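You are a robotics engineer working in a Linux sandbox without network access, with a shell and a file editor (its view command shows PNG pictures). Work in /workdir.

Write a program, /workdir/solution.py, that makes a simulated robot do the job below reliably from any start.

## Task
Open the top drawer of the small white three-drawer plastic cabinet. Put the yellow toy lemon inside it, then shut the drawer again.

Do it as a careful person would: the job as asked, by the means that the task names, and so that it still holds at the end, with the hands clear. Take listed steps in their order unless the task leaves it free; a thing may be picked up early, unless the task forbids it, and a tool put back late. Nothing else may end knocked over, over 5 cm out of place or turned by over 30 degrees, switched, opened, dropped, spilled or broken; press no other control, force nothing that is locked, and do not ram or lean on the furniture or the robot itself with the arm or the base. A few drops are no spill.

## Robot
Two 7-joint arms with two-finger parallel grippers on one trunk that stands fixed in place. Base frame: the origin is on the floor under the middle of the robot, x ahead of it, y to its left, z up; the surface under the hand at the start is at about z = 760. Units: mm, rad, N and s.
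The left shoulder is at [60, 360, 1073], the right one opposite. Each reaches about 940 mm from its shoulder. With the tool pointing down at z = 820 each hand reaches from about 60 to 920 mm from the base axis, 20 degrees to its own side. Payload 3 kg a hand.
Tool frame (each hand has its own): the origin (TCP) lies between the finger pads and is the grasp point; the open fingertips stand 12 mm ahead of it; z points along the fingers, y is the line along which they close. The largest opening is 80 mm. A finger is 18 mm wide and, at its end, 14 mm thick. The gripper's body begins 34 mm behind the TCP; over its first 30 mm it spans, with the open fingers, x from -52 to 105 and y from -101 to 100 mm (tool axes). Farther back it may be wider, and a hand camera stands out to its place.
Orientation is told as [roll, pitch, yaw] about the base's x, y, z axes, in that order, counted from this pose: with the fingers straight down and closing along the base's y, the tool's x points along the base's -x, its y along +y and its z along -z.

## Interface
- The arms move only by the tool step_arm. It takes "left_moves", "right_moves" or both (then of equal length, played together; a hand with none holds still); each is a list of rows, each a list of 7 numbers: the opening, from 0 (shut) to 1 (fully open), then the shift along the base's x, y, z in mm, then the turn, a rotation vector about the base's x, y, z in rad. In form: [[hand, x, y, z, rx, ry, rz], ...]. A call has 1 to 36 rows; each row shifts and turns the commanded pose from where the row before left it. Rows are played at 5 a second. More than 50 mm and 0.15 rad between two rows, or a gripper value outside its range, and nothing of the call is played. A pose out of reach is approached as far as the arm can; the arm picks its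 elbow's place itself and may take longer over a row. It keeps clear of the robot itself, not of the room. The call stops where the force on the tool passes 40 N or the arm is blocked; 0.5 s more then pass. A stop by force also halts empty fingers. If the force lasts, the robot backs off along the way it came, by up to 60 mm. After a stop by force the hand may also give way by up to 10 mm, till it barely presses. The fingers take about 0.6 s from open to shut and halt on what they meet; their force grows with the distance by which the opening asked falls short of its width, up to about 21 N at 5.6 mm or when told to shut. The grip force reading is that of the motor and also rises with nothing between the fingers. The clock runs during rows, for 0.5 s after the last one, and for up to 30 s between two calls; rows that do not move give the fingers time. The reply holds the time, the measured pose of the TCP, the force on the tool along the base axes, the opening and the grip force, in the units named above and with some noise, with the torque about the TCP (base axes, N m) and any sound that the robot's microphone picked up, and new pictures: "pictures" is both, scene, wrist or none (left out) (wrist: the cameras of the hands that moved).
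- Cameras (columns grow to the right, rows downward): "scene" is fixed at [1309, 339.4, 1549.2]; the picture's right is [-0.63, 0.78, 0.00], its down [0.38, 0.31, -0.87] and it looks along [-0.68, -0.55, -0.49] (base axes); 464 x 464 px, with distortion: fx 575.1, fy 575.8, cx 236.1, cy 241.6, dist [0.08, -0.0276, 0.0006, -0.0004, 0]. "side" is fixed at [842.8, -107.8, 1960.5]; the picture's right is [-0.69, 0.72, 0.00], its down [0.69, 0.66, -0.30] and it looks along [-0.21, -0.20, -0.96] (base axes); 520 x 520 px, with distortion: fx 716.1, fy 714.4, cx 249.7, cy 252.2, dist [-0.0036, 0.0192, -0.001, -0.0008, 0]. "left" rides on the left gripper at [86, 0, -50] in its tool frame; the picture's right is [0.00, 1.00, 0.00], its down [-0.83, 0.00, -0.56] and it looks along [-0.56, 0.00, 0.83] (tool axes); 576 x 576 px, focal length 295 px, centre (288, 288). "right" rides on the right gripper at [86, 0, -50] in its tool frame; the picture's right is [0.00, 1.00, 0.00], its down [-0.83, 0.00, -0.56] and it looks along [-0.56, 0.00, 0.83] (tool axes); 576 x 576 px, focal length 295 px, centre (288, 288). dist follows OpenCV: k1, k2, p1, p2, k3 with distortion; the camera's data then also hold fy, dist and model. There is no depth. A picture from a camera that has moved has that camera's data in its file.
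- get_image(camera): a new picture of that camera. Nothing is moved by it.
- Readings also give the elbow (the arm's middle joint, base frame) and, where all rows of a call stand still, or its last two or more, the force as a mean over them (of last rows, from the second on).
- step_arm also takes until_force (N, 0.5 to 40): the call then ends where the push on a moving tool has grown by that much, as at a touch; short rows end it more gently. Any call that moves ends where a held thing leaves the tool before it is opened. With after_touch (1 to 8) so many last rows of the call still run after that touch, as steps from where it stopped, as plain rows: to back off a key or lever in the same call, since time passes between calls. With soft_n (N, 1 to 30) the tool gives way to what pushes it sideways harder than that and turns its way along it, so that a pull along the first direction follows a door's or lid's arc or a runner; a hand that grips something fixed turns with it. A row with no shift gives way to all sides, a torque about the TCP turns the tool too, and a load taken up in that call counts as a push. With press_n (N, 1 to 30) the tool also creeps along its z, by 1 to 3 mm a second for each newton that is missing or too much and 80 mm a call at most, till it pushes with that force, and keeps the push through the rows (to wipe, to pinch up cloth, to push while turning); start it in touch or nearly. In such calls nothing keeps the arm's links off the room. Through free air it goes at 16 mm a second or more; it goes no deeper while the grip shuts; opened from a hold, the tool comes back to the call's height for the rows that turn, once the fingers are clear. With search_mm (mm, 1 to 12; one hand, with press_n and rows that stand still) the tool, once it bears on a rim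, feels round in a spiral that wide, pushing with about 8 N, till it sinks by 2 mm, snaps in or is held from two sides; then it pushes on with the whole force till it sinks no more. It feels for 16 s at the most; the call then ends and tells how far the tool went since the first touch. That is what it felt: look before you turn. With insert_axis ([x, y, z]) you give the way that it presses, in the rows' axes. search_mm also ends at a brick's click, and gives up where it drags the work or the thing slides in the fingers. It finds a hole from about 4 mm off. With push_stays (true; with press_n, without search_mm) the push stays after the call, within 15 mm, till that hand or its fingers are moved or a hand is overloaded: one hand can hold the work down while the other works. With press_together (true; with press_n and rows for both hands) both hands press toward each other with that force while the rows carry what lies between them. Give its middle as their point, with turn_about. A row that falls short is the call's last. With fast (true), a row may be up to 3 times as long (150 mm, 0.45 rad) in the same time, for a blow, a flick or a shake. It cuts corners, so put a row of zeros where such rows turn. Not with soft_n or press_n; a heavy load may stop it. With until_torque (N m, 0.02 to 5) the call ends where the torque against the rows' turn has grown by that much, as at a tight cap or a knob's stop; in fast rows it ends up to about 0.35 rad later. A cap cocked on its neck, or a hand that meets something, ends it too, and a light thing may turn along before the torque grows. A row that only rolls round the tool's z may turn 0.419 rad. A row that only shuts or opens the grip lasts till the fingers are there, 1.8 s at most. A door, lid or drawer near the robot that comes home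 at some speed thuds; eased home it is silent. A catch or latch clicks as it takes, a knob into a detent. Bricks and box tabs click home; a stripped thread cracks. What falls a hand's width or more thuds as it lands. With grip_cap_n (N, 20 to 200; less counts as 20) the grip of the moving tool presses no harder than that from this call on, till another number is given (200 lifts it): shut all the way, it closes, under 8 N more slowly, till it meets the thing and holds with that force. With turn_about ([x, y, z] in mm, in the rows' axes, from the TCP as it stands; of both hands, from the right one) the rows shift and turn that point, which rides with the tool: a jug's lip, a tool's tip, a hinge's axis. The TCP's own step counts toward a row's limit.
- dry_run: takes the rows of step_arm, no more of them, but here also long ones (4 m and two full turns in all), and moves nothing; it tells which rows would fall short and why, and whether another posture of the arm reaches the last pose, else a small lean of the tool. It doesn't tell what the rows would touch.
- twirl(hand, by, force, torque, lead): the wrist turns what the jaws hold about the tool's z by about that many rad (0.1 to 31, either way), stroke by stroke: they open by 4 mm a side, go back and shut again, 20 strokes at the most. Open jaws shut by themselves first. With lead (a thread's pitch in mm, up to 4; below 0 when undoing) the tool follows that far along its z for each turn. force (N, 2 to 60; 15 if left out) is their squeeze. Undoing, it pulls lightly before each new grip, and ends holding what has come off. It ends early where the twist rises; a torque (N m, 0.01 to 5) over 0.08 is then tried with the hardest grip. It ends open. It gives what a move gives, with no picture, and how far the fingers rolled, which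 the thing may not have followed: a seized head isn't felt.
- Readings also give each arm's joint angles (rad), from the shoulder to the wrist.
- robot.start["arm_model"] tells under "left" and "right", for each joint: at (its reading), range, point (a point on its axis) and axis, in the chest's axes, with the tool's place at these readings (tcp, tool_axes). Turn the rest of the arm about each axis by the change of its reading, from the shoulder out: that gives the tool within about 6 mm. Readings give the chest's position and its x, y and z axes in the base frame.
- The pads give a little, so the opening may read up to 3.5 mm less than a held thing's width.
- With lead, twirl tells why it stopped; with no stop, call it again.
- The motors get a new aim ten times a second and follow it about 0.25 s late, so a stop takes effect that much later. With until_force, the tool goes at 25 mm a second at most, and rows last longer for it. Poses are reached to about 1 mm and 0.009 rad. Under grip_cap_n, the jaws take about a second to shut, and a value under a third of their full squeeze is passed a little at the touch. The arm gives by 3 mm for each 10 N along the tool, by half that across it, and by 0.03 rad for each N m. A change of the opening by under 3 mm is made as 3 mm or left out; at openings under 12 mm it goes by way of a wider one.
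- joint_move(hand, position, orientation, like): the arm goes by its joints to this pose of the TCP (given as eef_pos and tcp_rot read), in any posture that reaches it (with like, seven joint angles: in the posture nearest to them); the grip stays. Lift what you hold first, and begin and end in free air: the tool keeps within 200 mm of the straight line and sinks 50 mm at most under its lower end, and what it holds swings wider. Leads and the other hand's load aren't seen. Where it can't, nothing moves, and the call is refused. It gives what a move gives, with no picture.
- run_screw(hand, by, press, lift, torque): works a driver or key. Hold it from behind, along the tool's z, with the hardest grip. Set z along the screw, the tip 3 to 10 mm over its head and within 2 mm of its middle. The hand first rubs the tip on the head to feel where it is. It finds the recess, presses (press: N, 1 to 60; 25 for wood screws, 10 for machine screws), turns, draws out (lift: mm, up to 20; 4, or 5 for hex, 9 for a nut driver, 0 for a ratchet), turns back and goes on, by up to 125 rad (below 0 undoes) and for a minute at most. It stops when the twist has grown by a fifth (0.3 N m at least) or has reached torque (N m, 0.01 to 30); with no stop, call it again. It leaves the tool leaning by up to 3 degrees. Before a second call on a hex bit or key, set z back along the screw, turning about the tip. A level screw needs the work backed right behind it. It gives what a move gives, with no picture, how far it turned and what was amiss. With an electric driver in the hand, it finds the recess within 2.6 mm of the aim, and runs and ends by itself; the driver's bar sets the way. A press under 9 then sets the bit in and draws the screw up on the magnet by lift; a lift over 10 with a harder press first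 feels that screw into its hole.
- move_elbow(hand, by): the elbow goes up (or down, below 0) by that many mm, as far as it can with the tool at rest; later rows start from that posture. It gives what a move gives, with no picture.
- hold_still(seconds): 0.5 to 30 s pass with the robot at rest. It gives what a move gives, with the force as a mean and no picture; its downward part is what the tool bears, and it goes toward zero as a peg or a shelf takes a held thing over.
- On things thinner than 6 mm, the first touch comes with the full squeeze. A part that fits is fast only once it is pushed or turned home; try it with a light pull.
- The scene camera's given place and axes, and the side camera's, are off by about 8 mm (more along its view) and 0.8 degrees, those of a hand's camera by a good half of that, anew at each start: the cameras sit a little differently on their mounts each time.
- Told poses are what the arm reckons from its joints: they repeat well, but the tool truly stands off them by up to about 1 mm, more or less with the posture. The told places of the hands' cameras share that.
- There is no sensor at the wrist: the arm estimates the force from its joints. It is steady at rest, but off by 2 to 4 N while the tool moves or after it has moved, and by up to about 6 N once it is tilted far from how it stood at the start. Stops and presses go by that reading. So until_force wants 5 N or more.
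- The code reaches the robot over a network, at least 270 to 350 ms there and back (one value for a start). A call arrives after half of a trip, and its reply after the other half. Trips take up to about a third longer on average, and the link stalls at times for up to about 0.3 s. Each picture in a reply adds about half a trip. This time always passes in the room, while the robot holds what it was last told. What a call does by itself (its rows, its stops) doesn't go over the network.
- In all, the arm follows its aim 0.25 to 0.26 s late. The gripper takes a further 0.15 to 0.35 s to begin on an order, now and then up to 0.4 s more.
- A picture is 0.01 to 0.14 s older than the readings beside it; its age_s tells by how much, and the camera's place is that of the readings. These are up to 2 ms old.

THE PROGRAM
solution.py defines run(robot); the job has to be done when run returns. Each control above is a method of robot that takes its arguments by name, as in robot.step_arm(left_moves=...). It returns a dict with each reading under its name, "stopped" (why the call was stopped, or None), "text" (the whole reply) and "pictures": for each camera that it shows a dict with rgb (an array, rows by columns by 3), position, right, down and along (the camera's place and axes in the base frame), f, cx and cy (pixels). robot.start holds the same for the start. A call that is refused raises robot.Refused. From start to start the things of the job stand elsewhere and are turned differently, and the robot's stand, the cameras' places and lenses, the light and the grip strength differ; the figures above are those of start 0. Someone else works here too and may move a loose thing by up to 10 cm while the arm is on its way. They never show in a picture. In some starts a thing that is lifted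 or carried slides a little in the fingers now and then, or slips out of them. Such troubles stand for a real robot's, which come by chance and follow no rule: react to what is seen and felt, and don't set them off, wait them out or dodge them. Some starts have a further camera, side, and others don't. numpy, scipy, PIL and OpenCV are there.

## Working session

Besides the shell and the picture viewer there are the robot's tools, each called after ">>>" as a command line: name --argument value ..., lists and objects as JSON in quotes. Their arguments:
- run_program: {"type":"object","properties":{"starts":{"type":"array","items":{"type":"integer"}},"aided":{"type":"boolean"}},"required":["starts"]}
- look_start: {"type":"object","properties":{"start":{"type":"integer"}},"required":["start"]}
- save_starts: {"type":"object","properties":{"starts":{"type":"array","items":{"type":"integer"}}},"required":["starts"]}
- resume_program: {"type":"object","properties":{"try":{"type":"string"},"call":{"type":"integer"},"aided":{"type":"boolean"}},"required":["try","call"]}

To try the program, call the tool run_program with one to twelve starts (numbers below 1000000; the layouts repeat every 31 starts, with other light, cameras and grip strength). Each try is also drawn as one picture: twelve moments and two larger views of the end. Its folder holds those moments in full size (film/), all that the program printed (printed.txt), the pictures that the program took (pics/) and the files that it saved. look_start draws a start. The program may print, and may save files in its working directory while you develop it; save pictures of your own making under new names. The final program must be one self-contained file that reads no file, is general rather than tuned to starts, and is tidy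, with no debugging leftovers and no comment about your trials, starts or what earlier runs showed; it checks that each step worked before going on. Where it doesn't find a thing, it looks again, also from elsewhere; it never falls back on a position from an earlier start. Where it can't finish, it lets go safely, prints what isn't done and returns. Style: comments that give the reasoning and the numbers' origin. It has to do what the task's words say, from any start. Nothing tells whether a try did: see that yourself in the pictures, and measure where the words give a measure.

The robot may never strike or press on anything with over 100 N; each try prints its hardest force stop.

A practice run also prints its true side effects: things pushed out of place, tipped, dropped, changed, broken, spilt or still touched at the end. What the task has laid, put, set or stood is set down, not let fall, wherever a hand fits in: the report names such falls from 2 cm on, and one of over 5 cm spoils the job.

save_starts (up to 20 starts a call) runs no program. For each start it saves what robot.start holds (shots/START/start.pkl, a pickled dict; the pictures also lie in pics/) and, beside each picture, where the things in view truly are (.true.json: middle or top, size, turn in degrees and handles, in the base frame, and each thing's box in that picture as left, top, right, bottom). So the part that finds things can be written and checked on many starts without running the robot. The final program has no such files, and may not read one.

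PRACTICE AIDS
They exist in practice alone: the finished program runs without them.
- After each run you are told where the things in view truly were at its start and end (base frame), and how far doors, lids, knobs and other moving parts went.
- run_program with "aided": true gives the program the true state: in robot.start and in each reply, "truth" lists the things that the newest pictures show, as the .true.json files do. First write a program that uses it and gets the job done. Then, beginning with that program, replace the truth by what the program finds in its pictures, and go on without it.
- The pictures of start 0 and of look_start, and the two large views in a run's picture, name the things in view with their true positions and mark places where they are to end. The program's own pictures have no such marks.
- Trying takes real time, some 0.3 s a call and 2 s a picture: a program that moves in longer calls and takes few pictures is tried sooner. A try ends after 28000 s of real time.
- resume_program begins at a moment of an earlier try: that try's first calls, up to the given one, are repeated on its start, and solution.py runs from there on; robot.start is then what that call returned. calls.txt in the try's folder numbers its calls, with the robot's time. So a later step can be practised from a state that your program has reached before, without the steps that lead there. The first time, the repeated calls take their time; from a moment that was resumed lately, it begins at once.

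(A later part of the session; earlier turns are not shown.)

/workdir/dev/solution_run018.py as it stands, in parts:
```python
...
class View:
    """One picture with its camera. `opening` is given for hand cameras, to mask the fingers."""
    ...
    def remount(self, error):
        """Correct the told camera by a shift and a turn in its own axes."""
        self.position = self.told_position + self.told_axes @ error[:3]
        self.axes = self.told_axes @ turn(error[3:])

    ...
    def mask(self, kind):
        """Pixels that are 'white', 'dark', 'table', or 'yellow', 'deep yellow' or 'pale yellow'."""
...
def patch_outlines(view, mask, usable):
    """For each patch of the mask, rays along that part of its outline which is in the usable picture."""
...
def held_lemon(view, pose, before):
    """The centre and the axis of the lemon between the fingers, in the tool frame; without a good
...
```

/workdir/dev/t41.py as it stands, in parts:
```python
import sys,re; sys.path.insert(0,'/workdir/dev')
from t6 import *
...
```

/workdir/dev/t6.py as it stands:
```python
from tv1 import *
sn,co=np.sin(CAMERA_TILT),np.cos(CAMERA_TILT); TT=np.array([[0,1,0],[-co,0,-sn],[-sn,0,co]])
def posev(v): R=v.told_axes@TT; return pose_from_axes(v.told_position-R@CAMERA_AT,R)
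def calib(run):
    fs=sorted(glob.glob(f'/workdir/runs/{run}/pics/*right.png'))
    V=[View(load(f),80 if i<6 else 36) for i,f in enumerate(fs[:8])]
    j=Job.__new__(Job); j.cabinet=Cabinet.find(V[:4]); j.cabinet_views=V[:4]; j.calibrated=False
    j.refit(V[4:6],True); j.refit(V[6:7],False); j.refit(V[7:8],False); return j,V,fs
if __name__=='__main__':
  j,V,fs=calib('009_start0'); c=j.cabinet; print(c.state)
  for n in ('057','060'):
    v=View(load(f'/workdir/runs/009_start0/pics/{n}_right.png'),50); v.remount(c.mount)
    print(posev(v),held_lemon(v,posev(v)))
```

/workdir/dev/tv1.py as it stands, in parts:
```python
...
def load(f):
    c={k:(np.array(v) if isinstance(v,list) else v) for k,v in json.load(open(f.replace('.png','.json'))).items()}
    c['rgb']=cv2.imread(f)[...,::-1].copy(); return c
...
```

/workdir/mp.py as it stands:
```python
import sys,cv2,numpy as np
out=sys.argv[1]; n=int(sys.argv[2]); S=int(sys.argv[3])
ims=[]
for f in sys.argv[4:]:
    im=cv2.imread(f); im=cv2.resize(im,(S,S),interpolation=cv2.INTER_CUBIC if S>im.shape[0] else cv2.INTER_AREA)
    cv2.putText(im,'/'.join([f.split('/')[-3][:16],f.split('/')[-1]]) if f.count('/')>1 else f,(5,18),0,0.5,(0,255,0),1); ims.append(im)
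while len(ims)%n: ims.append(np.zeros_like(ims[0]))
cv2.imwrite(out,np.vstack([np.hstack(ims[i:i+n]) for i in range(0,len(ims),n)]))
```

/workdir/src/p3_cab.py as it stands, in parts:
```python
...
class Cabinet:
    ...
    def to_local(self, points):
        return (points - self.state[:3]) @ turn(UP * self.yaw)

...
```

```bash
cd /workdir; R=runs/023_start620158/pics; python3 mp.py v/a.png 2 500 $R/055_right.png $R/060_right.png $R/068_right.png $R/070_right.png; cat > dev/t42.py <<'E'
import sys; sys.path.insert(0,'/workdir/dev')
from t6 import *
j,V,fs=calib('023_start620158'); c=j.cabinet; print(c.state)
for n in ('055','060'):
    v=View(load(f'/workdir/runs/023_start620158/pics/{n}_right.png'),50); v.remount(c.mount); p=posev(v)
    h=held_lemon(v,p,np.array([[0,0,3.],[1,0,0]])); print(n,p,h[0],'local',c.to_local(p[:3]))
for n in ('068','070'):
    v=View(load(f'/workdir/runs/023_start620158/pics/{n}_right.png'),63); v.remount(c.mount)
    for r in patch_outlines(v,v.mask('yellow'),v.usable):
        m=r.mean(0); g=v.position+m*(988-v.position[2])/m[2]; print(n,len(r),g,c.to_local(g))
print('end',c.to_local(np.array([1060,-305,988.])))
E
python3 dev/t42.py
```

```text
[1054.1  -335.06 1049.19    2.3     0.      0.68   -2.96   -1.99   -1.92   -0.01   -0.      0.01]
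055 [ 543.06 -276.03  885.81   -0.28    0.67   -1.17] [3.62 0.11 1.51] local [ 385.7   340.41 -163.38]
060 [ 820.42 -172.72 1097.35    0.17    0.05    0.72] [3.98 0.1  2.11] local [276.98  65.13  48.17]
068 104 [ 928.06 -162.33  988.  ] [212.7  -21.83 -61.19]
070 115 [ 926.41 -153.52  988.  ] [220.36 -26.5  -61.19]
070 52 [ 837.23 -316.07  988.  ] [159.17 148.52 -61.19]
end [ 18.4  -24.49 -61.19]
```

View /workdir/v/a.png

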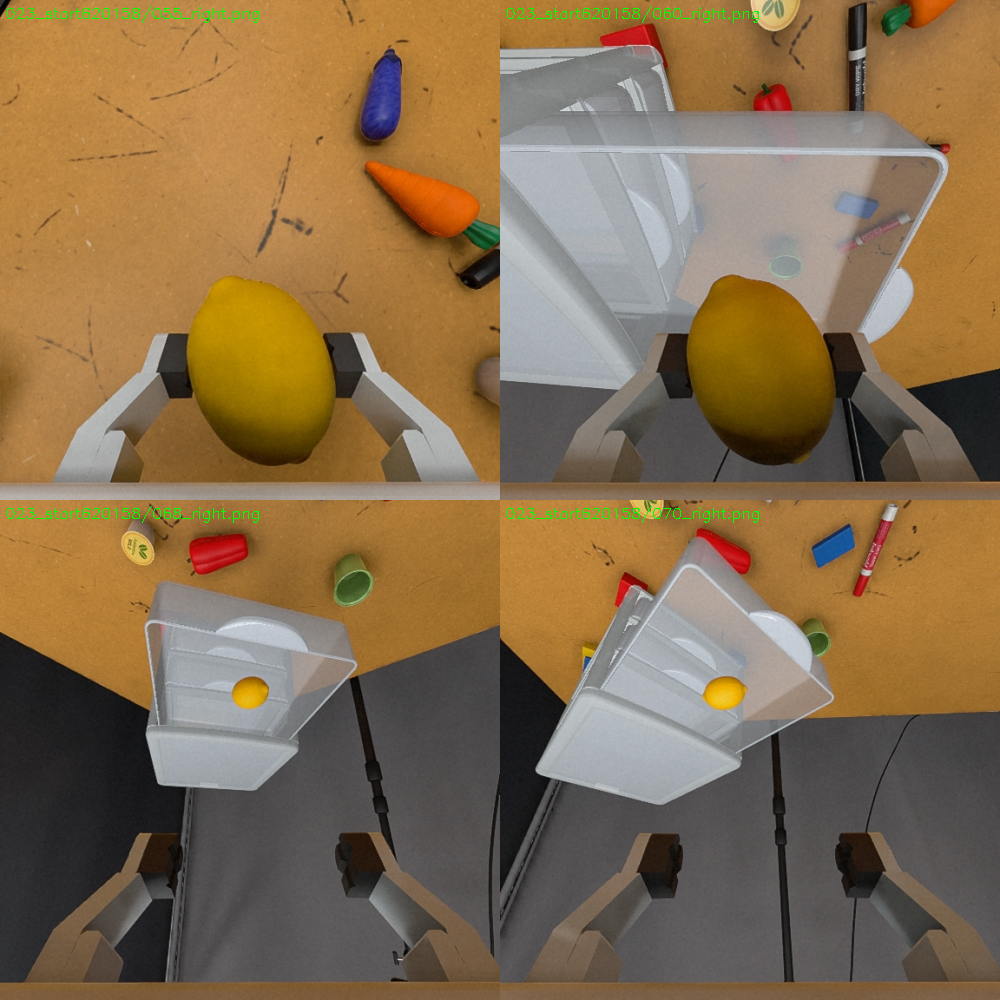

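```bash
cd /workdir; cmp solution.py runs/023_start620158/solution.py && echo same; wc -l solution.py; grep -nEi 'open\(|imwrite|pickle|json|truth|debug|dbg|trial|start [0-9]|earlier run' solution.py; grep -n '^import\|^from' solution.py; python3 -m pyflakes solution.py 2>&1 | head; cat runs/02[23]_*/printed.txt | sed 's/[0-9.]\+ mm/N mm/' | sort | uniq -c
```

```text
same
1358 solution.py
10:import itertools
11:from collections import namedtuple
13:import cv2
14:import numpy as np
15:from scipy import ndimage
16:from scipy.optimize import least_squares
17:from scipy.spatial.distance import cdist
18:from scipy.spatial.transform import Rotation
python3.13: No module named pyflakes
     16 Done: the lemon is in the top drawer and the drawer is shut.
     16 The lemon lies in the drawer.
     32 The top drawer is N mm out.
```

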